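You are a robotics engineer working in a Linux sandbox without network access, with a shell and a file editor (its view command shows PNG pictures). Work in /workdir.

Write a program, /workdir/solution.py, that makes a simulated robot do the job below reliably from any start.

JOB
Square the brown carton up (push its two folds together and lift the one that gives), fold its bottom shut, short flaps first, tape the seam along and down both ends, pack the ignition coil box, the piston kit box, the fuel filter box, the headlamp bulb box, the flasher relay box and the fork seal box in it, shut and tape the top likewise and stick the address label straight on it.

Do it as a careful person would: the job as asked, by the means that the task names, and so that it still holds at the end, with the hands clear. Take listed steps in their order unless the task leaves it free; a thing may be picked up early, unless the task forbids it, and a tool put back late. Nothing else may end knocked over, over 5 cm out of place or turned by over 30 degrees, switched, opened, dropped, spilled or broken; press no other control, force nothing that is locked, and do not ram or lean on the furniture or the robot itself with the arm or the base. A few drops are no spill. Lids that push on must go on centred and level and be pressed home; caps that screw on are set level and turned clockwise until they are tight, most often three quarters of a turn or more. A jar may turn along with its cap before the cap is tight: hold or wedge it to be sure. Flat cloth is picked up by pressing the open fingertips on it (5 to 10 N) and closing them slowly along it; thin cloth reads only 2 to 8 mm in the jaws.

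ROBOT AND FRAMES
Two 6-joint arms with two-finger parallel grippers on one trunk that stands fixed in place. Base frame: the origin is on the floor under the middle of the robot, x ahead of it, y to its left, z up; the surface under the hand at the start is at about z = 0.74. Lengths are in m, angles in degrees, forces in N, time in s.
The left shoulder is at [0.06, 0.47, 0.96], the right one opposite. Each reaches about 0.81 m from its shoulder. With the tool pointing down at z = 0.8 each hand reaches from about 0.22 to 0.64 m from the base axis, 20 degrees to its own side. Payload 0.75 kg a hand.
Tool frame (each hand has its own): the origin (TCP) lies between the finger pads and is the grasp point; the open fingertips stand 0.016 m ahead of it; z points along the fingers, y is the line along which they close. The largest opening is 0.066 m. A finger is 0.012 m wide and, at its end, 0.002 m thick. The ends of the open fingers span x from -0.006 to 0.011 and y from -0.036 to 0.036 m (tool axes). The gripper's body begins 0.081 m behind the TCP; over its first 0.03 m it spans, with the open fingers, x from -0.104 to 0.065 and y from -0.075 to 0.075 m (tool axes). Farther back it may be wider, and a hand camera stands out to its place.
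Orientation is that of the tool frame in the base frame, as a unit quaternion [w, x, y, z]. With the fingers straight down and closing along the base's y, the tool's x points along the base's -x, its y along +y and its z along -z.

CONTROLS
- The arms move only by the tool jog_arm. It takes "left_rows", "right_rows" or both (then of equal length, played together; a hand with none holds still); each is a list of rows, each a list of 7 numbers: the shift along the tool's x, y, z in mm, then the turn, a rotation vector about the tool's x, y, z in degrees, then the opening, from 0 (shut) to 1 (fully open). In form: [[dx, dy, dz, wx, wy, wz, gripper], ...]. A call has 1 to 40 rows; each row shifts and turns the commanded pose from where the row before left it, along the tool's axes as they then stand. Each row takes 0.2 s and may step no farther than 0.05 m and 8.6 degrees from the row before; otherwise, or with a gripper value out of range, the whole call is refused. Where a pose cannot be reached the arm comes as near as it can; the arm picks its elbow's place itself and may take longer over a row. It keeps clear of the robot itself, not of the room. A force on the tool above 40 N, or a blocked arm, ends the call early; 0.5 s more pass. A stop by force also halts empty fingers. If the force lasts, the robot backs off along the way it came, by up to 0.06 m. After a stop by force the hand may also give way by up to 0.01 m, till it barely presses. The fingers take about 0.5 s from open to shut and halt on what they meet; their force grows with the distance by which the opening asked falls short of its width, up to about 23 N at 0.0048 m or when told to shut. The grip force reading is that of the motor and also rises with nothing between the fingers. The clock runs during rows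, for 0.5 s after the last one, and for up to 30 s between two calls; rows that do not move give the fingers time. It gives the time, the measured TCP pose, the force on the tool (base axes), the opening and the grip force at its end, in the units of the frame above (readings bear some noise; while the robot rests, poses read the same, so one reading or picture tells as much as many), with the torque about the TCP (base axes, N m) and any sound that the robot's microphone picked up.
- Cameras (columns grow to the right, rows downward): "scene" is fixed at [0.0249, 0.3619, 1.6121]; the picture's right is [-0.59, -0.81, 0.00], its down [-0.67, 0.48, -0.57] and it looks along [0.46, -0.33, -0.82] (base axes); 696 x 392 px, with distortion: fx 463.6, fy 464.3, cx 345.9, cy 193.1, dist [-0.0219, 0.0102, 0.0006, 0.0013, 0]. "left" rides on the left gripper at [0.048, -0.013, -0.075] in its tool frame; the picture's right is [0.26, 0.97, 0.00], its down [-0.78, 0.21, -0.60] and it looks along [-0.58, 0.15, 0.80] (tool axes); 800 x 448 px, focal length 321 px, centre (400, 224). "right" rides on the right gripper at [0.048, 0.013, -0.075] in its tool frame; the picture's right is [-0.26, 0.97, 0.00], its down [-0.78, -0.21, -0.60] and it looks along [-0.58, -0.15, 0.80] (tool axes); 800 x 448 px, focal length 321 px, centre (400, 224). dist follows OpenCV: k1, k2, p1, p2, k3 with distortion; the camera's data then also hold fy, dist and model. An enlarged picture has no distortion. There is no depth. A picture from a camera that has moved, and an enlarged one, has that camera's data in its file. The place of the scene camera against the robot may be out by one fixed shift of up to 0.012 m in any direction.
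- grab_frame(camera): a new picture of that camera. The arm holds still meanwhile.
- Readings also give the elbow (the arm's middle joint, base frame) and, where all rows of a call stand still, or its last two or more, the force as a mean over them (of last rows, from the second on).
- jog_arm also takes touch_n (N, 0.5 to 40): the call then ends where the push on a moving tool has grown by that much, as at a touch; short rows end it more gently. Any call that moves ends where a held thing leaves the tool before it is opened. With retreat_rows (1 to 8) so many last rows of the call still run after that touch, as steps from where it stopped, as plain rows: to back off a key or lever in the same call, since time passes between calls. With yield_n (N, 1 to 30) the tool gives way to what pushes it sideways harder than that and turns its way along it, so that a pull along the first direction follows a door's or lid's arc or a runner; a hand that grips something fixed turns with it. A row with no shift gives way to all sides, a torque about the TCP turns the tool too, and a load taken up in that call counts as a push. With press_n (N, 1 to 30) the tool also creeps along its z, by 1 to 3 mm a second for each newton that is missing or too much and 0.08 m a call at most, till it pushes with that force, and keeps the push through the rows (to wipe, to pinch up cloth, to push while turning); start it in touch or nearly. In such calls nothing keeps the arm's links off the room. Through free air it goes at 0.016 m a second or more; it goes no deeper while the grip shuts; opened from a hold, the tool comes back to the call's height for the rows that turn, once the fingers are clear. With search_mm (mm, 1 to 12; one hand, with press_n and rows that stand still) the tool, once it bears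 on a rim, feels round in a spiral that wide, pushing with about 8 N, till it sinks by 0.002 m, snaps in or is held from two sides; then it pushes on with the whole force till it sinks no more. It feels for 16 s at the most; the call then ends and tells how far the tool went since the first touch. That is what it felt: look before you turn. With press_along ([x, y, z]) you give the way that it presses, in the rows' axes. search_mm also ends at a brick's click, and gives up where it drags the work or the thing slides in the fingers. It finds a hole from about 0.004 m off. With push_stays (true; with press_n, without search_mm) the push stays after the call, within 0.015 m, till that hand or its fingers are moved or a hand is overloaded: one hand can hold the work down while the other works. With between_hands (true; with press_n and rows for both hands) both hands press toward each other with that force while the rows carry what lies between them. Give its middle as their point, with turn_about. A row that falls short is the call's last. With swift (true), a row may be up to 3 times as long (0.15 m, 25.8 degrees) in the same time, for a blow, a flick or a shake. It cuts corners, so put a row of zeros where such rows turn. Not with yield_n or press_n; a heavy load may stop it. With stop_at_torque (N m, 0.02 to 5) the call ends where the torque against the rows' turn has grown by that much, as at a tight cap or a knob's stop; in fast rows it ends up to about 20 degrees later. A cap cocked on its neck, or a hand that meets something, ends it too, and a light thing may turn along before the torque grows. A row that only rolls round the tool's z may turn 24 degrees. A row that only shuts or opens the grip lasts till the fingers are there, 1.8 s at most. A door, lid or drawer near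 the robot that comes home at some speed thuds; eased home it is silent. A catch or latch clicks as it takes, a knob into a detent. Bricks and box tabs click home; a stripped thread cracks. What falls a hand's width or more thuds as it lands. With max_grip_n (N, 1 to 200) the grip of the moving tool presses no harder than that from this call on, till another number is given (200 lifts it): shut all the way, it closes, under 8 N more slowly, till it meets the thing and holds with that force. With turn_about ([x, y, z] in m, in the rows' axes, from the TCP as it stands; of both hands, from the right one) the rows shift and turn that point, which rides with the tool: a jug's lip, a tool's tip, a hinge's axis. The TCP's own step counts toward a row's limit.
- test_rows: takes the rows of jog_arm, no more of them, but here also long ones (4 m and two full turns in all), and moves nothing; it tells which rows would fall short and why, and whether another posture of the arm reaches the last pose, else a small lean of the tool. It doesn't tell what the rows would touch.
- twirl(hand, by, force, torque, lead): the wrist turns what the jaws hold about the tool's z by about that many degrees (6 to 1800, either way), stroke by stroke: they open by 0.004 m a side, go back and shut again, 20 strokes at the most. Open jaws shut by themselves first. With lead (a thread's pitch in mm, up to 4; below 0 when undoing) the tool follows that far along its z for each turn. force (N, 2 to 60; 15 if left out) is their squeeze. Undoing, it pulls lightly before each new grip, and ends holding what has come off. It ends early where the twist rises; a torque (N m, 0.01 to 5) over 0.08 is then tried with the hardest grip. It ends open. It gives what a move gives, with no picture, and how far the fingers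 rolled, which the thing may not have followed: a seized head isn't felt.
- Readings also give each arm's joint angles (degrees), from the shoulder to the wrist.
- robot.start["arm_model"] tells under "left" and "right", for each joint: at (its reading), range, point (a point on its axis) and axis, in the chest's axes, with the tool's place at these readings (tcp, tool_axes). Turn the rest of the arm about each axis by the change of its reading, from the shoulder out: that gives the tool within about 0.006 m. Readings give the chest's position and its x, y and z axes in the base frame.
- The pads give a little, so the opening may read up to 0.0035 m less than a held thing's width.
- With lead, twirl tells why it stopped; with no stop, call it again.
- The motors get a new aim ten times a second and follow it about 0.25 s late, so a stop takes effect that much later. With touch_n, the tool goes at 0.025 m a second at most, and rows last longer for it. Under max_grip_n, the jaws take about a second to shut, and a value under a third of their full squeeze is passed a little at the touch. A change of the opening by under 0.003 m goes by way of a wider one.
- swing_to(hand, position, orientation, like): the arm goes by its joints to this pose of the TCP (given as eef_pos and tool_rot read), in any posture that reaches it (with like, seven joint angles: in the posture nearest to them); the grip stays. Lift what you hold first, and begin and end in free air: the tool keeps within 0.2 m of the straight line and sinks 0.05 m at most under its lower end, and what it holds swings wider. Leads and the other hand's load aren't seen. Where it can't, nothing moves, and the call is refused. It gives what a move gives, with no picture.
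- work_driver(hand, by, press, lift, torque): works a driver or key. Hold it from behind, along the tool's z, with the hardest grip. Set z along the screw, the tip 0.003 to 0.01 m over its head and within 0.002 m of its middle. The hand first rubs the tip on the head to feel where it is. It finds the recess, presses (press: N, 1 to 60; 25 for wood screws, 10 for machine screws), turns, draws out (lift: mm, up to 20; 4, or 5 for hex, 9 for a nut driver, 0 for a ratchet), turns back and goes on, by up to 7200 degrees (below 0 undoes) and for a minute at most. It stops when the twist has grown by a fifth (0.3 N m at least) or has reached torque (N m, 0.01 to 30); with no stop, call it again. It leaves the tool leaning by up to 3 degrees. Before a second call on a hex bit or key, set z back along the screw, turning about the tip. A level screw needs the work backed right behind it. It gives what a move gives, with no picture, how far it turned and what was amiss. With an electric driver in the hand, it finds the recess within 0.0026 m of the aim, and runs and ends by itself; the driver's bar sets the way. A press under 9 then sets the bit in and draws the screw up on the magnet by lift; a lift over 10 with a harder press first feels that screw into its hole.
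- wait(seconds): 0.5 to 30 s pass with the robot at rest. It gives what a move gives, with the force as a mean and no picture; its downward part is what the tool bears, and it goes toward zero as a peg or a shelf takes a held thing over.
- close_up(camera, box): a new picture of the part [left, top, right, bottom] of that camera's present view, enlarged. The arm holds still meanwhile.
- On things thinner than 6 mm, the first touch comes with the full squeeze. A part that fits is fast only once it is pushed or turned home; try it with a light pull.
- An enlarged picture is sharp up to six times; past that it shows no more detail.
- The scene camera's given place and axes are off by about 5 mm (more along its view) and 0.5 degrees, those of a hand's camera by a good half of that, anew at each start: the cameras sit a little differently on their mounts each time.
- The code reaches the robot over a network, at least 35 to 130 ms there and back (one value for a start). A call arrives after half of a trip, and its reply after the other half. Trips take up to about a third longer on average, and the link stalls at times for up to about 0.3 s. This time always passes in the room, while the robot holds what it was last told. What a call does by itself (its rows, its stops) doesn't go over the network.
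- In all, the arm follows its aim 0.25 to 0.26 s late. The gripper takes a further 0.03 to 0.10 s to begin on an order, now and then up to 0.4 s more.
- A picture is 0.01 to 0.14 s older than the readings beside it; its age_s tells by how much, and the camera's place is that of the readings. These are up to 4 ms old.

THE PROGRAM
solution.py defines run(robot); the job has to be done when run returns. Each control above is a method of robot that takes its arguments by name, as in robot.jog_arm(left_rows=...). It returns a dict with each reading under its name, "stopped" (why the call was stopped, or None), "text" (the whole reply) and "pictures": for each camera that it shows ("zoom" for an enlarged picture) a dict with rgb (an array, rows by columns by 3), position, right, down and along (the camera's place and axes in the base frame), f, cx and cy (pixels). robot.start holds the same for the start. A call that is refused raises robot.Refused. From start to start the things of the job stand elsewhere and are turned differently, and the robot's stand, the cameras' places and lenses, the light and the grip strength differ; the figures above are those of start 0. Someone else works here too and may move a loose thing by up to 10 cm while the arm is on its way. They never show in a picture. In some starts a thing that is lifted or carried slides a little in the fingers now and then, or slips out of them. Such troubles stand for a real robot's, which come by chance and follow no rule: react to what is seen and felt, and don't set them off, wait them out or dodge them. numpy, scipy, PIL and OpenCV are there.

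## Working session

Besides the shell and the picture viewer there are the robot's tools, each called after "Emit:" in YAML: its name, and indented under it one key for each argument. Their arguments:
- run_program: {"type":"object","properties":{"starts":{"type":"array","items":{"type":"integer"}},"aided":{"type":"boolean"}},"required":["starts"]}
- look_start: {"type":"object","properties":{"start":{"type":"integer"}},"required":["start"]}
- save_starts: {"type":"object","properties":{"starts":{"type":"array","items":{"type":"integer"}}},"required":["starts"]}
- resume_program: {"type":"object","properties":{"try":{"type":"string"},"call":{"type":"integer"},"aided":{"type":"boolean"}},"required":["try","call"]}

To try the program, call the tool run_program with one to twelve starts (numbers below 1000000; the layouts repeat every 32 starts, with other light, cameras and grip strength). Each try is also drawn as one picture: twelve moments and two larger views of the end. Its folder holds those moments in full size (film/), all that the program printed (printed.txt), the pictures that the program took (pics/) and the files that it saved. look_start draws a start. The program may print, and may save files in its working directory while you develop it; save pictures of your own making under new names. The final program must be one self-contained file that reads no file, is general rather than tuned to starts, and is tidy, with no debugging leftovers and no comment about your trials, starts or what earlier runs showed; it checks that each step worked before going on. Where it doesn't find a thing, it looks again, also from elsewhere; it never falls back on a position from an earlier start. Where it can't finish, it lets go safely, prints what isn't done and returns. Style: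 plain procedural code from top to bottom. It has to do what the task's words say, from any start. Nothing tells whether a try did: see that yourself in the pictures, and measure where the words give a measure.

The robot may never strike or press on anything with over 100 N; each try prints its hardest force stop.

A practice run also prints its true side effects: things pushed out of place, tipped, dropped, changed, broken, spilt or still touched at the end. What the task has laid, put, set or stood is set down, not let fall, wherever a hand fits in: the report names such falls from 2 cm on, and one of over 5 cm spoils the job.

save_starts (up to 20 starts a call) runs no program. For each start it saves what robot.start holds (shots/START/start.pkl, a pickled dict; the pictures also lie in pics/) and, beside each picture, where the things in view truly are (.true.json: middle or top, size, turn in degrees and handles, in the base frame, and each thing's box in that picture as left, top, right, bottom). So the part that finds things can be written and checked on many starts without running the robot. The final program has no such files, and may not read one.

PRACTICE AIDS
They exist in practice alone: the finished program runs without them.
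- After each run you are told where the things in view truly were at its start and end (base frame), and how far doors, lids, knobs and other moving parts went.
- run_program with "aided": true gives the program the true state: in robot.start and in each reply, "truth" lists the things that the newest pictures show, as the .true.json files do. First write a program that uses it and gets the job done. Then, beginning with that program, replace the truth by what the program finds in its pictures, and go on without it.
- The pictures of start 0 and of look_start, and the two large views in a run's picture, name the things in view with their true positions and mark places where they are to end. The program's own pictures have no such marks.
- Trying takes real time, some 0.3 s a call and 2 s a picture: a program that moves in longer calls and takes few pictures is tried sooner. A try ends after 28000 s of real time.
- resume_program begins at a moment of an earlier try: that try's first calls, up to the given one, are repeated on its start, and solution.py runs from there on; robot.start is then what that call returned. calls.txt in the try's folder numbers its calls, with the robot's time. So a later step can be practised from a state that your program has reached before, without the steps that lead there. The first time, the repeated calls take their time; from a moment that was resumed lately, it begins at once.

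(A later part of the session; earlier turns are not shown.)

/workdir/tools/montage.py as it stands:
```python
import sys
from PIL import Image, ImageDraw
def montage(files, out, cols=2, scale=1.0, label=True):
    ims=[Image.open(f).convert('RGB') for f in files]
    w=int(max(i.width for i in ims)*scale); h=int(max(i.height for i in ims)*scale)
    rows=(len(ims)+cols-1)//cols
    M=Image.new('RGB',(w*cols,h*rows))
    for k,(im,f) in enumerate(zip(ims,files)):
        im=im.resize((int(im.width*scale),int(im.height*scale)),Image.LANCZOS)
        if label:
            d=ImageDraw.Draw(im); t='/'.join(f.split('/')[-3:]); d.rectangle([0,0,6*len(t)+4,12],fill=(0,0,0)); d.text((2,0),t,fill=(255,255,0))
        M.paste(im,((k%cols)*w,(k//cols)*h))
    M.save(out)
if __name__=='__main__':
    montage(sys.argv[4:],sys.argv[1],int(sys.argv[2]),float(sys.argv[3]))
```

```bash
cd /workdir; cat exp/lib1.py exp/lib3.py; grep -n "def " exp/lib0.py; sed -n 1,60p exp/lib0.py; cat exp/e12.py; cat exp/e31.py exp/e34.py
```

```text
HL, HW, HH, FLAP, BOARD = 0.11, 0.075, 0.0505, 0.075, 0.0035
def panels(o, K, flaps, th=90):
    """boxes of the carton; K columns U,V,N; flaps {(end, side): degrees inward}; end -1 bottom; side 'r','l','f','b'"""
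    U, V, N = K.T; out = {}
    d = U * cosd(th) + N * sind(th); m = -U * sind(th) + N * cosd(th); f = o - N * HW
    walls = {'f': (f, U, N, HL), 'b': (f + d * 2 * HW, U, -N, HL), 'r': (f + U * HL + d * HW, d, m, HW), 'l': (f - U * HL + d * HW, d, -m, HW)}
    for s, (c, a, inw, half) in walls.items():
        out['wall' + s] = (c, np.column_stack([a, V, inw]), A(half, HH, 0.002))
        for e in (-1, 1):
            g = flaps.get((e, s), 0); b = V * e * cosd(g) + inw * sind(g)
            out['flap%s%+d' % (s, e)] = (c + V * e * HH + b * FLAP / 2, np.column_stack([a, b, np.cross(a, b)]), A(half - 0.004, FLAP / 2, 0.002))
    return out
def obst(*a, skip=(), **k):
    S['solids'] = list(panels(*a, **k).values()) if a else []
    if MOCK(): S['robot'].obst = {n: b for n, b in panels(*a, **k).items() if n not in skip} if a else {}
def flaps_now():
    T = truth()
    return {''.join(w[0] for w in n.split()[:2]): t['now'] for n, t in T.items() if 'now' in t and ('flap' in n or 'wall' in n)}
def rep(tag, hands=HANDS):
    r = S['reply']; T = truth(); c = T.get('brown carton')
    note(tag, ' '.join('%s e%s a%s F%s w%.0f' % (h[0], np.round((pose(h)[0] - aimed(h)[0]) * 1e3).astype(int), np.round(np.degrees(logrot(pose(h)[1] @ aimed(h)[1].T))).astype(int), np.round(felt(h)[:3]).astype(int), r[h + '_grip_width'] * 1e3) for h in hands),
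         c and (c['centre'], c['yaw'], c['tilt']), ' '.join('%s%d' % kv for kv in flaps_now().items() if abs(kv[1]) > 1))
def tip(p, R, opening=0):
    return (p - R @ [0.0025, 0, 0.016], R, opening)
def open_tube():
    slide([0.48, {3: 0.015, 5: 0.035, 0: 0.045, 1: 0.03}[S['k']]])
    c, u, v = frame(); u0, extra = 0.022, 0.006
    P = lambda a, b, z: c + u * a + v * b + EZ * z
    RP = tool(v * sind(48) - EZ * cosd(48), u); low = -np.sign(RP[2, 1])
    H = lambda a, b, z: (P(a, b, z) - RP @ [0.0025, 0.002 * low, 0.016], RP, 0)
    F = arc(P, u, v, -0.108)
    swing(left=H(u0, -0.135, 0.06)[:2], right=F(0.268, 0.1))
    move(left=H(u0, -0.135, 0.025), right=F(0.268, 0.03)); move(left=H(u0, -0.135, 0.008), right=F(0.268, -0.002), speed=0.04); settle('left'); z0 = (pose('right')[0] - aimed('right')[0])[2] - 0.002; note('table', z0); F0 = F; F = lambda a, z: F0(a, z + z0); move(right=F(0.268, 0.003), speed=0.02)
    move(left=H(u0, -0.122, 0.007), speed=0.02)
    move(left=[H(u0, -0.121, 0.002), H(u0, -0.119, 0.0), H(u0 - 0.002, -0.120, -0.005)], speed=0.02); snap(); st('pressed')
    c, u, v = frame(); H0 = aimed('left')
    move(right=F(0.256 - extra, 0.003), speed=0.02)
    A_ = lambda a: F(0.11 + 0.148 * cosd(a) - extra, 0.002 + 0.148 * sind(a - 2) - 0.012 * sind(a))
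    move(right=[A_(a) for a in (6, 10, 15)], speed=0.03); st('lift')
    move(left=[(H0[0] + v * 0.012, H0[1]), (H0[0] + v * 0.008 - u * 0.03 - EZ * 0.005, H0[1])], speed=0.02); st('along')
    B_ = lambda a: arc(P, u, v, -0.108 + 0.03 * min(1, max(0, (a - 40) / 50)), 22 + 0.2 * (a - 15))(0.11 + 0.148 * cosd(a) - extra * cosd(a) + 0.003 * sind(a) - 0.015 * sind(a) * cosd(a), 0.002 + 0.148 * sind(a - 2) - 0.015 * sind(a))
    move(right=[B_(a) for a in range(20, 91, 5)], speed=0.06)
    move(left=(H0[0] + v * 0.008 - u * 0.02 - EZ * 0.006, H0[1]), speed=0.03)
    move(right=[B_(a) for a in np.linspace(90, 138, 10)], speed=0.08); take_reply(S['robot'].wait(seconds=6)); snap(); rep('sheared')
    move(right=[B_(a) for a in np.linspace(138, 88, 7)], speed=0.1)
    p, R = aimed('right'); move(right=[(p + u * 0.06 + EZ * 0.003, R), (p + u * 0.1 + EZ * 0.02, R)], speed=0.1)
    p, R = aimed('left'); move(left=[(p - v * 0.003 + EZ * 0.02, R), (p - v * 0.04 + EZ * 0.06, R), (p - v * 0.05 - u * 0.2 + EZ * 0.18, R)], speed=0.1)
    if MOCK(): S['robot'].truth.append(dict(name='brown carton back wall', now=115))
    snap(); rep('open')
def seam_frame(yaw):
    d = A(cosd(yaw), sind(yaw), 0); return np.column_stack([-d, -EZ, np.cross(d, EZ)])
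def stand(goal, yaw, gam=0):
    snap(); c, u, v = frame(); th = 180 - truth()['back wall']['now']
    K0 = np.column_stack([u, v, EZ]); o0 = c + EZ * 0.002 + (u * cosd(th) + EZ * sind(th)) * 0.074
    obst(c + EZ * HW, K0, {}, th=th, skip=['flapb-1'])
    g = A(cosd(th) * 0.074, -HH - FLAP + 0.022, sind(th) * 0.074); G = tool([-sind(gam), cosd(gam), 0], [cosd(gam), sind(gam), 0])
    hold = lambda o, K, back=0: (o + K @ (g - G[:, 2] * back), K @ G)
    p, R = aimed('right'); move(right=(p - v * 0.15 + EZ * 0.05, R))
    K1 = seam_frame(yaw); o1 = A(*goal, TABLE + HH + FLAP)
    Km = rz(-0.5) @ rotvec(u * -np.pi * 0.42) @ K0; om = A(0.40, -0.03, TABLE + 0.17)
    carry = [hold(o0 + EZ * 0.04, K0), hold(A(0.46, -0.01, TABLE + 0.17), rotvec(u * -np.pi / 6) @ K0), hold(om, Km), hold(o1 + EZ * 0.03, K1)]
    swing(right=[hold(o0 + EZ * 0.035, K0, 0.085)] + carry); rep("before"); move(right=hold(o0, K0, 0.05)); move(right=(*hold(o0, K0), 0.8), speed=0.08); rep("around"); grip(right=0, rows=4); rep('pinch'); obst()
    move(right=carry, speed=0.12); snap(); rep('carried')
    move(right=hold(o1 - EZ * 0.003, K1), speed=0.04); rep('down'); grip(right=0.5); move(right=hold(o1, K1, 0.07), speed=0.1); snap(at=o1, half=0.25); rep('stood')
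    return o1, K1, th
def leaning(hand, p, extra, lean, x):
    to = unit((p - SHOULDER[hand]) * [1, 1, 0])
    return tool(-EZ + to * np.tan(np.radians(lean)) + extra, x)
def up(w, z): return (w[0] + EZ * z, *w[1:])
def short_flaps(o, K, top=125, r=0.05):
    U, V, N = K.T; rim = o + EZ * (HH - 0.003)
    side = {'left': 1, 'right': -1}
    def pad(h, g, tilt, width, out=0.0):
        lean = 16 - 9 * np.clip((g - 30) / 60, 0, 1); s = side[h]; R = rotvec(np.cross(EZ, -U * s) * np.radians(tilt)) @ tool(-EZ * cosd(lean) + N * s * sind(lean), -N * s)
        p = rim + U * s * (HL - 0.0015 - r * sind(g) + (0.0035 + out) * cosd(g)) + EZ * (r * cosd(g) + 0.0035 * sind(g)) + N * s * 0.012
        return p - R @ [0.0025, np.sign(R[:, 1] @ U) * s * width / 2, 0.016], R, width / MAX_OPENING
    def pinch(h, g=0, opening=0): return (*pad(h, g, g, BOARD)[:2], opening)
    obst(o - U * cosd(73) * HW, K, {}, th=73, skip=['flapr-1', 'flapl-1'])
    for h in HANDS[::-1]: swing(**{h: [up(pinch(h, 0, 1), 0.045), pad(h, top, 0, 0.04)]})
    move(**{h: [pinch(h, 0, 1)] for h in HANDS}, speed=0.08); rep('around')
    grip(left=0, right=0, rows=5); snap(at=o, half=0.25); rep('pinched')
    obst(o, K, {}, skip=['flapr-1', 'flapl-1'])
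    def fold(h, holder):
        hold = {holder: aimed(holder)} if holder else {}
        force_through(**{h: [pinch(h, 8), pinch(h, 15), pad(h, 19, 12, 0.018), pad(h, 24, 6, 0.03), pad(h, 30, 0, 0.04)]}, **hold); snap(); rep('fold 30')
        for g in (55, 80, 105, top):
            force_through(**{h: [pad(h, g - 12, 0, 0.04), pad(h, g, 0, 0.04)]}, **hold); rep('fold %d' % g)
        take_reply(S['robot'].wait(seconds=5)); snap(at=o, half=0.25)
        move(**{h: up(pad(h, 100, 0, 0.04), 0.085)}, **hold, speed=0.08); snap(); rep('released')
    fold('left', 'right')
    RB = tool(-U * sind(40) - EZ * cosd(40), U); B = lambda out, z: tip(rim + U * (HL + out) + EZ * z, RB, 1)
    move(left=[B(0.03, 0.09), B(0.03, -0.015), B(0.007, -0.015)], speed=0.1); rep('braced')
    fold('right', None)
    move(left=[B(0.04, -0.01), B(0.04, 0.1)])
    swing(left=(A(0.3, 0.25, 1.05), DOWN), right=(A(0.3, -0.25, 1.05), DOWN)); snap(at=o, half=0.25); rep('end')
def long_flaps(o, K, end=-1):
    U, V, N = K.T; rim = o + EZ * HH
    RW = tool(-N * cosd(72) - EZ * sind(72), -EZ); W = lambda z: tip(rim + N * 0.028 + EZ * z, RW, 1)
    F = lambda *a, **k: on_flap(o, K, *a, **k)
    obst(o, K, {(end, 'r'): 70, (end, 'l'): 70})
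    swing(right=W(0.05), left=[F('left', 0, 0.03, 0, 0.02), F('left', 90, -0.012, 30), holding(o, K, 70, 50, 0.6, -0.02)])
    obst(o, K, {}, skip=['flap%s%+d' % (s, end) for s in 'rlf'])
    move(right=W(0.03), left=F('left', 0, 0.02, 0, 0.002), speed=0.1); push({'right': -EZ * 6}, right=W(-0.008)); snap(); rep('shorts down')
    def press(h, steps):
        inward = N if h == 'left' else -N
        for g, over, pitch, force in steps:
            push({h: -EZ * force + inward * 2 * (g < 70)}, 0.06, **{h: F(h, g, over, pitch)}); snap(); rep('%s %d' % (h, g))
    first = [(g, 0.018, pitch, force) for g, pitch, force in ((0, 0, 7), (15, 0, 11), (30, 0, 12), (45, 3, 10), (62, 14, 8))]
    press('left', first)
    move(left=[F('left', 45, 0.018, 3, 0.002), F('left', 25, 0.018, 0, 0.012), F('left', 10, 0.0, 20, 0.012, -0.012), F('left', 15, -0.017, 35)], speed=0.1); snap(); rep('let up')
    press('left', [(35, -0.017, 35, 3), (55, -0.017, 35, 5), (75, -0.017, 35, 7), (90, -0.017, 35, 13)])
    grip(right=0.4); move(right=(W(0.06)[0] + N * 0.01 - U * 0.01, RW), speed=0.1); obst(o, K, {(end, s): 90 for s in 'rlf'}, skip=['flapf%+d' % end]); rep('out')
    swing(right=[F('right', 0, 0.03, 0, 0.02), F('right', 84, 0.018, 35)]); obst(); move(right=F('right', 0, 0.02, 0, 0.002), speed=0.06)
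    press('right', first + [(74, 0.018, 26, 9), (84, 0.018, 36, 14)])
    H = holding(o, K, 70, 50, 0.6, -0.02)
    move(left=[F('left', 90, -0.017, 35, 0.02), up(H, 0.02), up(H, 0.006)], speed=0.1); snap(); rep('over'); push({'left': -EZ * 20}, left=H); rep('across')
    move(right=[up(F('right', 84, 0.018, 36), 0.02), F('right', 90, -0.02, 36, 0.08)], speed=0.1); snap(at=o, half=0.25); rep('held')
def gun_at(K, p, t):
    U = K[:, 0]; f = -EZ * cosd(t) - U * sind(t); w = -U * cosd(t) + EZ * sind(t)
    R = np.column_stack([f, w, np.cross(f, w)]) @ S['gun'][1].T
    return p - R @ S['gun'][0], R
def tape(o, K, leg=0.05, wall=2.5, press=5, end=-1):
    U, V, N = K.T; top = o + EZ * (HH + BOARD); E, RR = HL + 0.002, 0.012; B = np.column_stack([U, N, EZ])
    def go(u, z, t, fu=0, fz=0, tag='', speed=0.03):
        p = top + U * u + EZ * z
        push({'right': (U * fu - EZ * fz, p)}, speed, right=gun_at(K, p, t))
        snap(at=top + U * u * 0.5 + EZ * 0.06, half=0.17, tag=tag); r, G = gun_in_hand(); q, R = pose('right'); c = truth().get('brown carton')
        note('u%.0f z%.0f t%d' % (u * 1e3, z * 1e3, t), 'true', ((q + R @ r - p) @ B * 1e3).round().astype(int), 'rigid', ((q + R @ S['gun'][0] - p) @ B * 1e3).round().astype(int), 'felt', (felt('right') @ B).round(1),
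             S['inhand'], c and (c['centre'], c['yaw']), ' '.join('%s%d' % kv for kv in flaps_now().items() if 'w' not in kv[0]), tag)
        return (q + R @ S['gun'][0] - top) @ U
    obst(o, K, {(end, s): 90 for s in 'rlfb'}, skip=['flap%s%+d' % (s, end) for s in 'fbr'])
    swing(right=[gun_at(K, top - U * (E + 0.045) + EZ * 0.01, -12), gun_at(K, top, 0), gun_at(K, top + U * E, 55)], speed=0.7); snap(); S['gun'] = gun_in_hand()
    x = E + RR
    go(-x - 0.02, -leg, -25, speed=0.1); go(-x, -leg, -25); go(-x, -leg, -25, wall); go(-x, -0.012, -25, wall); go(-x, 0, -25, 1.5)
    go(-x + 0.004, 0.009, -25, 1.2); go(-E + 0.003, RR, -22, 0.7); go(-E + 0.01, RR, -20, 0.5, 2.5); go(-E + 0.03, RR, -15, 0.5, press); go(-0.04, RR, -5, 0.5, press); go(-0.005, RR, 0, 0.5, press, 'middle')
    H0, H1 = holding(o, K, 70, 50, 0.6, -0.02), holding(o, K, 10, 32, 0, -0.05)
    move(left=[up(H0, 0.02), up(H1, 0.02), up(H1, 0.004)], speed=0.1); push({'left': -EZ * 15}, left=H1); snap(); rep('aside')
    go(0.05, RR, 20, 0.5, press); go(E - 0.02, RR, 40, 0.5, press); go(E, RR, 52, 0.5, 3)
    go(E + 0.009, 0.008, 55, 0, 1.5); go(x, 0, 57, -0.5, 1); go(x, -0.008, 58, -2, 0.5); go(x, -0.03, 58, -wall); go(x, -leg, 58, -wall, 0, 'near wall')
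    for t in (50, 42, 34): go(x, -leg, t, -wall, 0, 'tilt')
    go(x + 0.02, -leg, 34, 0, 0, 'away'); go(x + 0.06, -leg, 34, 0, 0, 'away'); go(x + 0.06, 0.06, 20, 0, 0, 'away', speed=0.1); snap(at=top + U * E, half=0.15)
def stand(goal, yaw):
    snap(); c, u, v = frame(); T = truth(); th = 180 - T['back wall']['now'] if 'back wall' in T else T['right wall']['now']
    K0 = np.column_stack([u, v, EZ]); o0 = c + EZ * 0.002 + (u * cosd(th) + EZ * sind(th)) * 0.074
    obst(c + EZ * HW, K0, {}, th=th, skip=['flapb-1'])
    hold = lambda o, K, back=0: (o + K @ A(cosd(th) * 0.074, -HH - FLAP + 0.022 - back, sind(th) * 0.074), K @ tool(EY, EX))
    p, R = aimed('right'); move(right=(p - v * 0.15 + EZ * 0.05, R))
    K1 = seam_frame(yaw); o1 = A(*goal, TABLE + HH + FLAP)
    Km = rz(-0.5) @ rotvec(u * -np.pi * 0.42) @ K0
    carry = [hold(o0 + EZ * 0.04, K0), hold(A(0.45, -0.05, TABLE + 0.17), rotvec(u * -np.pi / 6) @ K0), hold(A(0.385, -0.07, TABLE + 0.17), Km), hold(o1 + EZ * 0.03, K1)]
    swing(right=[hold(o0 + EZ * 0.035, K0, 0.085)] + carry); move(right=hold(o0, K0, 0.05)); move(right=(*hold(o0, K0), 0.8), speed=0.08); grip(right=0, rows=4); rep('pinch'); obst()
    move(right=carry, speed=0.12); move(right=hold(o1 - EZ * 0.002, K1), speed=0.04); rep('down'); grip(right=0.5); move(right=hold(o1, K1, 0.07), speed=0.1); snap(at=o1, half=0.25); rep('stood')
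    return o1, K1
def short_flaps(end=-1, top=125, r=0.045):
    side = {'left': 1, 'right': -1}
    for h, b in (HANDS, HANDS[::-1]):
        snap(); o, K = carton_pose(end); U, V, N = K.T; rim = o + EZ * (HH - 0.003); s = side[h]
        def pad(g, shift=0.0):
            lean = 20 - 7 * np.clip((g - 30) / 60, 0, 1); R = rotvec(N * np.radians(12 * (s > 0))) @ tool(-EZ * cosd(lean) + N * s * sind(lean), -N * s)
            return tip(rim + U * (shift + s * (HL - 0.0015 - r * sind(g) + 0.0055 * cosd(g))) + EZ * (r * cosd(g) + 0.0035 * sind(g)) + N * s * 0.022 * np.clip(g / 60, 0.3, 1), R)
        def brace(out, z=-0.016):
            R = tool(-U * sind(38) - EZ * cosd(38), U) if s < 0 else rotvec(U * np.radians(-18)) @ tool(U * sind(33) - EZ * cosd(33), -U)
            return tip(rim - U * s * (HL + 0.006 + out) + EZ * z, R, 1)
        obst(o, K, {(end, 'r'): 70 * (h == 'right')})
        swing(**{b: [brace(0.025, -0.008), brace(0)]}); swing(**{h: [pad(-20, s * 0.018), pad(top)]})
        obst(o, K, {}, skip=['flapr%+d' % end, 'flapl%+d' % end])
        move(**{h: pad(-20), b: brace(0)}, speed=0.08); snap(); rep('at')
        shift = 0.0
        for g in (0, 25, 50, 75, 100, top):
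            f = (0.15 + 0.0006 * g) / r * (0.6 if g < 10 else 1)
            push({h: -(U * s * cosd(g) + EZ * sind(g)) * f, b: U * s * max(0, cosd(g)) * f * 0.8}, 0.05, **{h: [pad(g - 12, shift), pad(g, shift)], b: brace(0)}); snap(); rep('fold %d' % g)
            shift = (pose(b)[0] - aimed(b)[0]) @ U
        take_reply(S['robot'].wait(seconds=3)); snap(at=o, half=0.25)
        move(**{h: [pad(100, shift), up(pad(65, shift), 0.005), up(pad(30, shift + s * 0.02), 0.01)], b: [brace(0), brace(0.015), brace(0.025, -0.008)]}, speed=0.1); snap(); rep('released')
3:def frame():
10:def slide(goal, yaw=-90):
21:def arc(P, u, v, vr, lean=22):
24:def cs():
27:def st(tag, hands=HANDS):
sind = lambda a: np.sin(np.radians(a))
cosd = lambda a: np.cos(np.radians(a))
def frame():
    T = truth(); c = T.get('brown carton')
    if c is None:
        t = T.get('front bottom flap')
        c = S['seen']['brown carton']
    yaw = np.radians(c['yaw']); u = A(np.cos(yaw), np.sin(yaw), 0)
    return A(*c['centre'][:2], 0.74), u, np.cross(EZ, u)
def slide(goal, yaw=-90):
    c, u, v = frame(); g = A(*goal, 0.74); ug = A(cosd(yaw), sind(yaw), 0); vg = np.cross(EZ, ug)
    R = tool([0.35, 0, -1], [-1, 0, 0])
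    at = lambda c, u, v, z: dict(left=tip_pose(c - u * 0.05 - v * 0.03 + EZ * z, R), right=tip_pose(c + u * 0.19 - v * 0.03 + EZ * (z + 0.003), R))
    move(**at(c, u, v, 0.04)); move(**at(c, u, v, 0.006), speed=0.04)
    d = g - c; d = d + unit(d) * 0.006
    move(**at(c + d, ug, vg, 0.006), speed=0.06)
    move(**{h: (aimed(h)[0] + EZ * 0.08, R) for h in HANDS}, speed=0.1)
    if MOCK(): S['robot'].truth[0]['centre'][:2] = goal; S['robot'].truth[0]['yaw'] = yaw
    move(left=(A(0.36, 0.25, 0.9), DOWN))
    snap(); carton_state()
def arc(P, u, v, vr, lean=22):
    RR = tool(-u * sind(lean) - EZ * cosd(lean), -v); side = int(np.sign(RR[:, 1] @ u))
    return lambda a, z: tip_pose(P(a, vr, z), RR, side)
def cs():
    T = truth(); c = T.get('brown carton'); w = [180 - t['now'] if 'back' in n else t['now'] for n, t in T.items() if 'wall' in n and 'now' in t]
    return 'c%s th%s' % (c and (c['centre'], c['yaw'], c['tilt']), w[:1])
def st(tag, hands=HANDS):
    r = S['reply']
    note(tag, ' '.join('%s e%s F%s' % (h[0], np.round((pose(h)[0] - aimed(h)[0]) * 1e3).astype(int), np.round(r[h + '_force']).astype(int)) for h in hands), cs())
def square_test():
    c, u, v = frame()
    P = lambda a, b, z: c + u * a + v * b + EZ * z
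    hinge = P(0.11, 0, 0)
    RD = tool(v * cosd(42) - EZ * sind(42), -u)
    D = lambda a, b, z: tip_pose(P(a, b, z), RD, -int(np.sign(RD[2, 1])))
    RH = tool(v * 0.1 - u * 0.25 - EZ, -v)
    move(right=tip_pose(P(0.215, 0.0, 0.06), RH), left=D(0.0, -0.14, 0.15))
    move(left=[D(0.125, -0.14, 0.09), D(0.125, -0.136, 0.03)], right=tip_pose(P(0.215, 0.0, 0.03), RH))
    move(left=D(0.125, -0.136, 0.007), right=tip_pose(P(0.215, 0.0, 0.011), RH), speed=0.03); state('low')
    move(left=D(0.125, -0.115, 0.007), speed=0.02); state('in')
    arc = lambda a: D(0.125, -0.0505 - 0.0755 * cosd(a) + 0.012 * cosd(42), 0.0087 + 0.0755 * sind(a) - 0.012 * sind(42))
    for a in (15, 30, 45, 60):
        move(left=[arc(a - 7), arc(a)], speed=0.03); state('flap %d' % a); carton_state()
    snap(at=hinge, half=0.2); carton_state()
    move(left=[arc(45), arc(30), D(0.125, -0.145, 0.035), D(0.11, -0.15, 0.12)], speed=0.08); snap(at=hinge, half=0.2); carton_state()
    c, u, v = frame()
    RP = tool(v * cosd(44) - EZ * sind(44), -v)
    H = lambda a, b, z: (P(a, b, z) - RP @ [0.008, 0, 0.016], RP, 0.55)
    tr = lambda th: tool(-u * sind(th) - EZ * cosd(th), -v)
    side = int(np.sign(tr(20)[:, 1] @ u))
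    Rr = lambda p, th=20: tip_pose(p, tr(th), side)
    p, R = aimed('right')
    move(right=[(p + EZ * 0.04, R), Rr(P(0.272, -0.04, 0.04)), Rr(P(0.272, -0.04, 0.02))], left=[H(0.075, -0.15, 0.1), H(0.075, -0.145, 0.04)])
    move(left=[H(0.075, -0.13, 0.012), H(0.075, -0.105, 0.008)], speed=0.05); state('root'); snap(at=hinge, half=0.2); carton_state()
    move(left=H(0.075, -0.105, -0.008), right=Rr(P(0.272, -0.04, 0.003)), speed=0.02); state('pressed'); carton_state()
    move(right=Rr(P(0.247, -0.04, 0.003)), speed=0.02); state('under')
    for a in (5, 10, 15, 20, 30, 40):
        move(right=Rr(P(0.11 + 0.146 * cosd(a) - 0.009, -0.04, 0.003 + 0.146 * sind(a))), speed=0.02); state('lift %d' % a); carton_state()
    snap(at=hinge, half=0.2); carton_state()
    for a in (20, 10):
        move(right=Rr(P(0.11 + 0.146 * cosd(a) - 0.009, -0.04, 0.003 + 0.146 * sind(a))), speed=0.03); state('back %d' % a); carton_state()
    p, R = aimed('right'); move(right=[(p + u * 0.04, R), (p + u * 0.04 + EZ * 0.06, R)], speed=0.05); state('release'); snap(at=hinge, half=0.2); carton_state()

def gun_pose():
    g = truth()['red tape gun']; h = A(*g['handles'][0]); yaw = np.radians(g['yaw'])
    return h, A(np.cos(yaw), np.sin(yaw), 0)
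def gun_test(incline):
    c, u, v = frame()
    move(right=(A(0.33, -0.3, 0.93), tool([0.6, 0, -1], [-1, 0, 0])), left=(A(0.4, 0.2, 0.95), DOWN)); snap('right'); show('tape')
    h, f = gun_pose(); w = np.cross(EZ, f)
    RG = tool(f * cosd(incline) - EZ * sind(incline), f)
    g = h + f * 0.025 - EZ * 0.008
    swing(right=(g - RG[:, 2] * 0.1, RG)); move(right=(g, RG), speed=0.1); grip(right=0, rows=5); state('grip', ['right']); snap('right'); show('tape')
    G = np.column_stack([f, w, EZ]); roller = h + f * 0.233
    in_tool = RG.T @ (roller - g); RT = G.T @ RG
    def gun(p, Gn):
        R = Gn @ RT
        return p - R @ in_tool, R
    move(right=(g + EZ * 0.12, RG), speed=0.08); take_reply(S['robot'].wait(seconds=1)); state('lift', ['right']); snap('right'); show('tape'); snap(at=g + EZ * 0.1, half=0.25)
    m = unit([-0.6, 0.8, 0])
    def Gm(t):
        f = -EZ * cosd(t) - m * sind(t); w = -m * cosd(t) + EZ * sind(t)
        return np.column_stack([f, w, np.cross(f, w)])
    p0 = c + u * 0.2 + v * 0.08
    move(right=(g + EZ * 0.25 + A(0.03, 0.05, 0), RG), speed=0.1); swing(right=gun(p0 + EZ * 0.15, Gm(20)), speed=0.5); move(right=gun(p0 + EZ * 0.05, Gm(20)), speed=0.1); state('nose down', ['right']); snap('right'); show('tape'); snap(at=p0 + EZ * 0.1, half=0.25)
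    RH = tool(u * 0.4 - EZ, -v)
    move(left=[tip_pose(c - u * 0.08 + EZ * 0.05, RH)]); move(left=tip_pose(c - u * 0.08 + EZ * 0.01, RH), speed=0.04)
    move(right=gun(p0 + EZ * 0.0, Gm(20)), speed=0.02, touch_n=2); state('touch', ['right']); snap('right'); show('tape')
    p, R = aimed('right')
    move(right=(p - EZ * 0.003, R), speed=0.02); state('press', ['right'])
    for k in range(1, 5):
        move(right=(p - EZ * 0.003 + m * 0.02 * k, R), speed=0.03); state('draw', ['right']); show('tape')
    snap('right'); snap(at=p0 + EZ * 0.05, half=0.12); show('tape')
    for k in range(1, 3):
        move(right=(p + m * 0.08 + EZ * 0.02 * k, R), speed=0.03); state('raise', ['right'])
    snap('right'); snap(at=p0 + EZ * 0.05, half=0.12); show('tape')
    p1 = p + R @ in_tool + m * 0.08 + EZ * 0.04
    for t in (0, -20, -40):
        move(right=gun(p1, Gm(t)), speed=0.05); state('tilt %d' % t, ['right']); snap(at=p0 + EZ * 0.05, half=0.12); show('tape')
    snap('right')

def label_test():
    c, u, v = frame()
    t = truth()['address label']; yaw = np.radians(t['yaw']); l = A(-np.sin(yaw), np.cos(yaw), 0); s = np.cross(EZ, l)
    end = A(*t['centre']) - l * 0.057
    RL = tool(l * cosd(35) - EZ * sind(35), s)
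    move(right=(A(0.36, -0.35, 0.97), tool([0.6, 0, -1], [-1, 0, 0])))
    swing(right=(end - l * 0.03 + EZ * 0.1, RL)); snap('right')
    T = lambda d, z=0: tip_pose(end + l * d + EZ * z, RL)
    move(right=T(-0.03), speed=0.08); grip(right=0.3); snap('right'); move(right=T(0.014, -0.002), speed=0.04); snap('right')
    grip(right=0, rows=5); state('pinch', ['right']); snap('right'); show('label')
    for d, z in ((0.004, 0.005), (-0.01, 0.02), (-0.025, 0.05)):
        move(right=T(d, z), speed=0.04); state('pull', ['right']); snap(at=end, half=0.1); show('label')
    move(right=T(-0.0, 0.15), speed=0.08); snap('right'); snap(at=end + EZ * 0.1, half=0.12); show('label')
    l2 = unit([0.5, 0.85, 0]); R2 = tool(l2 * cosd(45) - EZ * sind(45), np.cross(EZ, l2)); e2 = c + u * 0.21 - v * 0.04
    swing(right=tip_pose(e2 + EZ * 0.18, R2), speed=0.5); snap('right'); snap(at=e2 + EZ * 0.1, half=0.12); show('label')
    for z in (0.08, 0.04, 0.02):
        move(right=tip_pose(e2 + EZ * z, R2), speed=0.04); snap(at=e2, half=0.12); show('label')
    grip(right=0.3); move(right=tip_pose(e2 + EZ * 0.025 - l2 * 0.04, R2), speed=0.03); snap(at=e2, half=0.12); show('label'); snap('right')

def run(robot):
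    k = begin_known(robot)
    {0: square_test, 1: lambda: gun_test(62), 3: lambda: gun_test(90), 5: label_test}[k]()
def run(robot):
    begin_known(robot, 3, 0, 0.5); S['robot'].n += 41
    S['carton'] = (A(0.395, -0.05, 0.916), rz(np.radians(145)))
    if MOCK(): move(right=(A(0.3, -0.2, 1.05), tool(-EZ, -EX)))
    fold_short_flaps(-1); fold_long_flaps(-1); checkpoint('shut'); take_gun(); checkpoint('gun'); tape_seam(-1)
    snap(at=S['carton'][0], half=0.2); put_gun_back()
    rim, U, N = carton_frame()
    move(left=shifted(aimed('left'), EZ * 0.04)); swing(left=(A(0.35, 0.25, 1.05), tool(-EZ, -EX), 1)); snap(at=rim, half=0.15)
    swing(right=(rim - U * 0.16 + N * 0.05 + EZ * 0.0, tool(-EZ - N * 0.3, -U), 1)); snap('right')
    checkpoint('taped')
def run(robot):
    restore(robot, '/workdir/runs/059_start3/ck_taped.pkl')
    turn_over([0.39, 0.015], 138); checkpoint('flipped')
    for name in BOXES: pack(name)
    checkpoint('packed')
    slide_carton(1, [0.39, -0.05], 147); checkpoint('slid')
```

Emit:
resume_program:
  try: "060_start3"
  call: 284
  aided: true

```text
start 3: the program crashed; ended at 726 s after 171 calls; force stops 0; side effects: post carton front top is still touched; post gun is still touched; picture: runs/068_start3/film.png
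truly, at the start (base frame, m): brown carton middle [0.426, 0.034, 0.742], turned -91.0 degrees; ignition coil box middle [0.537, 0.35, 0.764], turned -94.0 degrees; brown carton inside top [0.382, 0.035, 0.818], turned -91.0 degrees; piston kit box middle [0.353, 0.382, 0.765], turned -92.0 degrees; fuel filter box middle [0.444, 0.37, 0.762], turned -99.0 degrees; headlamp bulb box middle [0.433, 0.26, 0.763], turned -93.0 degrees; flasher relay box middle [0.526, 0.241, 0.763], turned -100.0 degrees; fork seal box middle [0.342, 0.276, 0.756], turned -98.0 degrees; address label middle [0.415, -0.481, 0.815], turned -84.0 degrees; brown carton back bottom flap middle [0.334, -0.113, 0.751], turned to 0.0 degrees (shut 90.0, open 0.0); brown carton right bottom flap middle [0.337, -0.149, 0.744], turned to -0.0 degrees (shut 90.0, open 0.0); brown carton front bottom flap middle [0.338, 0.036, 0.742], turned to 0.0 degrees (shut 90.0, open 0.0); brown carton left bottom flap middle [0.342, 0.071, 0.748], turned to 0.0 degrees (shut 90.0, open 0.0); brown carton back wall middle [0.423, -0.116, 0.751], turned to 178.0 degrees (shut 90.0, open 0.0); order tray middle [0.438, 0.315, 0.746], turned -96.0 degrees; new pad pin middle [0.537, 0.508, 0.766], turned 35.0 degrees
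truly, at the end (base frame, m): brown carton middle [0.425, 0.013, 0.792], turned -34.0 degrees; address label middle [0.415, -0.481, 0.815], turned -84.0 degrees; brown carton left top flap middle [0.324, -0.009, 0.839], turned to 90.0 degrees (shut 90.0, open 0.0); brown carton front top flap middle [0.403, -0.018, 0.843], turned to 90.3 degrees (shut 90.0, open 0.0); red tape gun middle [0.194, 0.096, 0.913], turned -36.0 degrees; brown carton left wall middle [0.292, 0.011, 0.792], turned to 87.4 degrees (shut 90.0, open 0.0); brown carton back top flap middle [0.365, -0.086, 0.843], turned to 90.0 degrees (shut 90.0, open 0.0); brown carton front bottom flap middle [0.403, -0.018, 0.742], turned to 90.0 degrees (shut 90.0, open 0.0); brown carton right top flap middle [0.444, -0.095, 0.839], turned to 90.0 degrees (shut 90.0, open 0.0); brown carton back wall middle [0.344, -0.117, 0.792], turned to 92.6 degrees (shut 90.0, open 0.0); brown carton right wall middle [0.477, -0.115, 0.792], turned to 87.4 degrees (shut 90.0, open 0.0); order tray middle [0.438, 0.315, 0.746], turned -96.0 degrees; carton leaflet middle [0.774, 0.015, 0.873], turned -85.0 degrees
truly, parts that move: brown carton back bottom flap turns from 90 (shut) to 0 (open) degrees: 0 at the start, 0 to 0 on the way, 0 at the end; brown carton right bottom flap turns from 90 (shut) to 0 (open) degrees: -0 at the start, -0 to 89.8 on the way, 89.7 at the end; brown carton front bottom flap turns from 90 (shut) to 0 (open) degrees: 0 at the start, 0 to 90.1 on the way, 90 at the end; brown carton left bottom flap turns from 90 (shut) to 0 (open) degrees: 0 at the start, 0 to 89.8 on the way, 89.7 at the end; brown carton back wall turns from 90 (shut) to 0 (open) degrees: 178 at the start, 92.5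 to 178 on the way, 92.6 at the end; brown carton right top flap turns from 90 (shut) to 0 (open) degrees: -0 at the start, -0 to 130.1 on the way, 90 at the end; brown carton left top flap turns from 90 (shut) to 0 (open) degrees: 0 at the start, 0 to 128.5 on the way, 90 at the end; brown carton right wall turns from 90 (shut) to 0 (open) degrees: 87.4 at the start, 87.4 to 87.4 on the way, 87.4 at the end
Traceback (most recent call last):
  File "solution.py", line 834, in run
    tape_seam(1)
    ~~~~~~~~~^^^
  File "solution.py", line 804, in tape_seam
    tape_near_end()
    ~~~~~~~~~~~~~^^
  File "solution.py", line 821, in tape_near_end
    raise Trouble('the tape does not take on the end wall')
<run_path>.Trouble: the tape does not take on the end wall
```

```bash
cd /workdir; grep -v ' fold \| left [0-9]\| right [0-9]' runs/068_start3/log.txt | cut -c1-190
```

```text
494 slide off by [10. 21.  0.] -3.0
511 carry l e[-3 -1 -2] F[-5 -7 0] w66 r e[0 1 0] F[4 6 -2] w66 ([0.441, 0.033, 0.792], -36.0, 90) bt-1 lb89 rb89 rw87
512 carry l e[-3 0 -2] F[-5 -7 -1] w66 r e[0 2 1] F[5 7 -2] w66 ([0.428, 0.016, 0.792], -33.0, 90) bt-1 fb90 lb89 rb89 rw87
516 slide off by [-2. -1.  0.] 0.0
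542 folded l e[-3 3 -5] F[-1 1 -1] w0 r e[1 -3 0] F[-2 -1 -1] w66 ([0.425, 0.015, 0.792], -33.0, 90) lt128 rw87 lb89 rb89 bt-1 fb90
544 released l e[-1 -2 -1] F[-1 3 4] w0 r e[0 -1 -2] F[-1 -1 1] w66 ([0.424, 0.015, 0.792], -33.0, 90) rw87 lt73 rb89 bt-1 lb89
568 folded l e[-3 -3 -1] F[0 3 4] w66 r e[7 -9 -1] F[-1 -3 -2] w0 ([0.425, 0.015, 0.792], -33.0, 90) rt130 lt73 rw87 lb89 fb90 bt-1
570 released l e[0 0 -1] F[0 0 1] w66 r e[0 -1 0] F[-1 -1 1] w0 ([0.425, 0.015, 0.792], -33.0, 90) rt74 lt73 rw87 lb89 bt-1 fb90
579 shorts down l e[-2 1 1] F[1 -1 -1] w0 r e[-1 -2 -4] F[-2 -3 1] w62 ([0.425, 0.015, 0.792], -33.0, 90) bt-1 rt91 lt97 fb90 rb89 rw87 lb89
593 out l e[1 0 0] F[-2 4 -6] w0 r e[-1 0 -2] F[-3 -4 4] w27 ([0.425, 0.015, 0.792], -33.0, 90) lt90 bt-1 ft90 rt90 lb89 fb90 rw87
613 held l e[-3 1 0] F[5 -8 -26] w40 r e[-3 0 -2] F[-2 -3 4] w0 ([0.425, 0.013, 0.792], -34.0, 90) lt90 ft90 bt90 rt90 lb89 fb90 rw87
613 CHECKPOINT shut call 354
625 at handle l e[-3 1 0] F[5 -7 -26] w40 r e[-1 -1 -2] F[-3 -1 10] w43 ([0.425, 0.013, 0.792], -34.0, 90) lt90 ft90 bt90 lb89 fb90 rt90 rw87
629 light grip l e[-3 1 0] F[5 -7 -26] w40 r e[-3 -1 -4] F[-2 -1 14] w22 ([0.425, 0.013, 0.792], -34.0, 90) lt90 ft90 bt90 lb89 fb90 rt90 rw87
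632 drooped hh[-17  -2 -36] incl 44 pry -1 l e[-3 1 0] F[5 -8 -26] w40 r e[-3 0 -5] F[-1 -1 8] w22 ([0.425, 0.013, 0.792], -34.0, 90) lt90 ft90 bt90 lb89 fb90 rt90 rw87
634 hh[-16  -1 -37] incl 44 pry 0
634 CHECKPOINT gun call 364
646   [-144   40] -10 [] true [-144    1   39] rigid [-145    0   39] felt [ 0.5  0.6 -0.9] hh[-13  -2 -36] incl 45 pry -1 ([0.424, 0.013], -34.0)
648   [-146  -37] -25 [0] true [-144    2  -40] rigid [-144    1  -40] felt [0.7 2.4 0.8] hh[-13  -1 -37] incl 45 pry -1 ([0.424, 0.013], -34.0)
650   [-130  -36] -25 [0] true [-126    0  -42] rigid [-127    2  -41] felt [0.3 1.  0.3] hh[-12  -2 -37] incl 44 pry -1 ([0.424, 0.013], -34.0)
652   [-126  -28] -25 [0] true [-124    2  -40] rigid [-114    1  -31] felt [2.7 1.9 1.9] hh[-12   1 -36] incl 44 pry 3 ([0.424, 0.013], -34.0)
653   [-126    3] -25 [0] true [-125   -4   -6] rigid [-113   -2    3] felt [2.6 1.9 1. ] hh[-12   2 -37] incl 44 pry 4 ([0.424, 0.013], -34.0)
655   [-130    3] -25 [0] true [-142   -1   -6] rigid [-130    1    4] felt [ 0.4 -1.1 -2.2] hh[-12   2 -36] incl 44 pry 4 ([0.424, 0.013], -34.0)
656   [-146  -37] -25 [-8] true [-158   -9  -47] rigid [-145   -7  -37] felt [ 0.6  0.6 -0.4] hh[-11   2 -36] incl 44 pry 4 ([0.424, 0.013], -34.0)
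658   [-130  -36] -25 [-8] true [-139   -9  -49] rigid [-127   -8  -39] felt [0.3 1.8 0.5] hh[-12   1 -37] incl 44 pry 4 ([0.424, 0.013], -34.0)
658 SOUND heard: rip
660   [-126  -28] -25 [-8] true [-124   -9  -42] rigid [-110   -6  -31] felt [4.1 0.7 1.1] hh[-12   2 -37] incl 44 pry 4 ([0.424, 0.013], -34.0)
660 SOUND heard: rip
662   [-126    3] -25 [-8] true [-125  -12   -9] rigid [-110  -11    2] felt [4.1 1.7 1.3] hh[-12   2 -36] incl 44 pry 5 ([0.424, 0.013], -34.0)
668   [-126    0] -25 [-8] true [-125  -12   -1] rigid [-125  -11    1] felt [0.7 2.5 0.5] hh[-12   2 -36] incl 44 pry 5 ([0.424, 0.013], -34.0)
673   [-102   20] 0 [0] true [-99   1  13] rigid [-101    0   15] felt [0.2 3.9 4.4] hh[-12   2 -36] incl 45 pry 4 ([0.424, 0.013], -34.0)
674   [-102   16] 0 [] true [-103    1   14] rigid [-102    1   14] felt [0.4 2.2 0.7] hh[-12   3 -37] incl 44 pry 5 ([0.424, 0.013], -34.0)
674 SOUND heard: rip
675   [-102   12] 0 [] true [-106    4   10] rigid [-107    3   10] felt [ 0.8  1.5 -5.2] hh[-12   3 -36] incl 45 pry 4 ([0.424, 0.013], -34.0)
675 SOUND heard: rip
678   [-55  12] 0 [0] true [-50   2  10] rigid [-51   3   9] felt [ 0.3  0.8 -3.8] hh[-12   2 -37] incl 44 pry 4 ([0.424, 0.013], -34.0)
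678 SOUND heard: rip, rip
681   [-5 12] 3 [0] true [ 0  2 11] rigid [-1  0 10] felt [ 0.4  2.8 -3. ] hh[-13   2 -37] incl 45 pry 3 ([0.424, 0.013], -34.0)
685 CHECKPOINT aside1 call 411
685 SOUND heard: rip, rip
689   [50 12] 12 [0] true [56  4 10] rigid [56  5 10] felt [ 0.3 -1.1 -7.1] hh[-12   2 -37] incl 44 pry 4 ([0.425, 0.013], -34.0)
689 SOUND heard: rip, rip, rip
693   [104  12] 25 [0] true [107   2  10] rigid [108   2   9] felt [ 0.5 -0.1 -6.7] hh[-12   2 -38] incl 45 pry 4 ([0.425, 0.013], -34.0)
694   [104  19] 25 [] true [106   2  13] rigid [106   2  12] felt [-0.1  1.5  2.1] hh[-13   2 -39] incl 45 pry 3 ([0.425, 0.013], -34.0)
697   [130  17] 50 [-3] true [143  -1   9] rigid [131  -4  19] felt [-0.7  0.2 -1. ] hh[-12  -2 -38] incl 45 pry -1 ([0.425, 0.013], -34.0)
700   [130  -8] 60 [-4] true [140  -3 -18] rigid [128  -6  -6] felt [-0.2  1.7 -0.2] hh[-13  -2 -39] incl 45 pry -1 ([0.425, 0.013], -34.0)
701   [126  -9] 60 [-4] true [127   0 -28] rigid [109  -5  -7] felt [-1.3  1.8  0.5] hh[-11  -5 -39] incl 46 pry -5 ([0.425, 0.013], -34.0)
703   [126 -40] 60 [-4] true [127  -2 -56] rigid [108  -6 -35] felt [-1.1  1.1 -0.1] hh[-11  -4 -39] incl 45 pry -5 ([0.425, 0.013], -34.0)
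705   [140 -40] 60 [-4] true [160  -2 -61] rigid [140  -6 -39] felt [-0.2  0.6 -0.7] hh[-12  -4 -38] incl 46 pry -5 ([0.425, 0.013], -34.0)
707   [130  -8] 60 [-11] true [147  -7 -31] rigid [127 -12 -10] felt [ 0.2  1.  -0.3] hh[-12  -4 -39] incl 46 pry -5 ([0.425, 0.013], -34.0)
708   [126  -9] 60 [-11] true [128  -7 -29] rigid [107 -13  -6] felt [-2.6  2.1  0.6] hh[-11  -5 -38] incl 46 pry -6 ([0.425, 0.013], -34.0)
710   [126 -40] 60 [-11] true [129  -5 -59] rigid [106 -13 -34] felt [-2.6  2.3  0.4] hh[-11  -5 -38] incl 47 pry -6 ([0.425, 0.013], -34.0)
712   [140 -40] 60 [-11] true [163  -2 -62] rigid [139 -11 -38] felt [-0.3  0.7 -0.3] hh[-12  -4 -39] incl 46 pry -6 ([0.425, 0.013], -34.0)
714   [130  -8] 60 [4] true [152  12 -33] rigid [129   4 -10] felt [-0.1  0.6 -0.1] hh[-11  -4 -39] incl 46 pry -6 ([0.425, 0.013], -34.0)
716   [126  -9] 60 [4] true [129  10 -31] rigid [106   2  -6] felt [-2.3  2.8  1.1] hh[-12  -5 -38] incl 47 pry -6 ([0.425, 0.013], -34.0)
718   [126 -40] 60 [4] true [127  10 -57] rigid [106   2 -33] felt [-2.2  1.5 -0. ] hh[-11  -4 -38] incl 46 pry -6 ([0.425, 0.013], -34.0)
719   [140 -40] 60 [4] true [163  12 -61] rigid [139   3 -38] felt [-0.4  1.  -0.4] hh[-12  -4 -39] incl 46 pry -6 ([0.425, 0.013], -34.0)
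721   [130  -8] 60 [-18] true [151 -13 -30] rigid [128 -20  -7] felt [-0.   1.  -0.1] hh[-12  -4 -39] incl 46 pry -6 ([0.425, 0.013], -34.0)
723   [126  -9] 60 [-18] true [129 -12 -31] rigid [107 -19  -8] felt [-2.7  3.3  1.5] hh[-12  -4 -39] incl 46 pry -6 ([0.425, 0.013], -34.0)
725   [126 -40] 60 [-18] true [128 -10 -57] rigid [106 -19 -35] felt [-2.7  2.7  1. ] hh[-12  -4 -39] incl 47 pry -6 ([0.425, 0.013], -34.0)
726   [140 -40] 60 [-18] true [164 -11 -62] rigid [140 -20 -39] felt [-0.3  0.9 -0.4] hh[-12  -4 -39] incl 47 pry -6 ([0.425, 0.013], -34.0)
```

```bash
cd /workdir; rm -f view/a.png; ls runs/068_start3/*gun.jpg runs/068_start3/*wall.jpg runs/068_start3/*aside.jpg; python3 tools/montage.py view/a.png 2 0.9 $(ls runs/068_start3/*gun.jpg | head -5) runs/068_start3/*aside.jpg
```

```text
runs/068_start3/s019_gun.jpg
runs/068_start3/s033_gun.jpg
runs/068_start3/s037_gun.jpg
runs/068_start3/s040_gun.jpg
runs/068_start3/s043_gun.jpg
runs/068_start3/s045_aside.jpg
runs/068_start3/s052_wall.jpg
runs/068_start3/s057_wall.jpg
runs/068_start3/s062_wall.jpg
runs/068_start3/s067_wall.jpg
```

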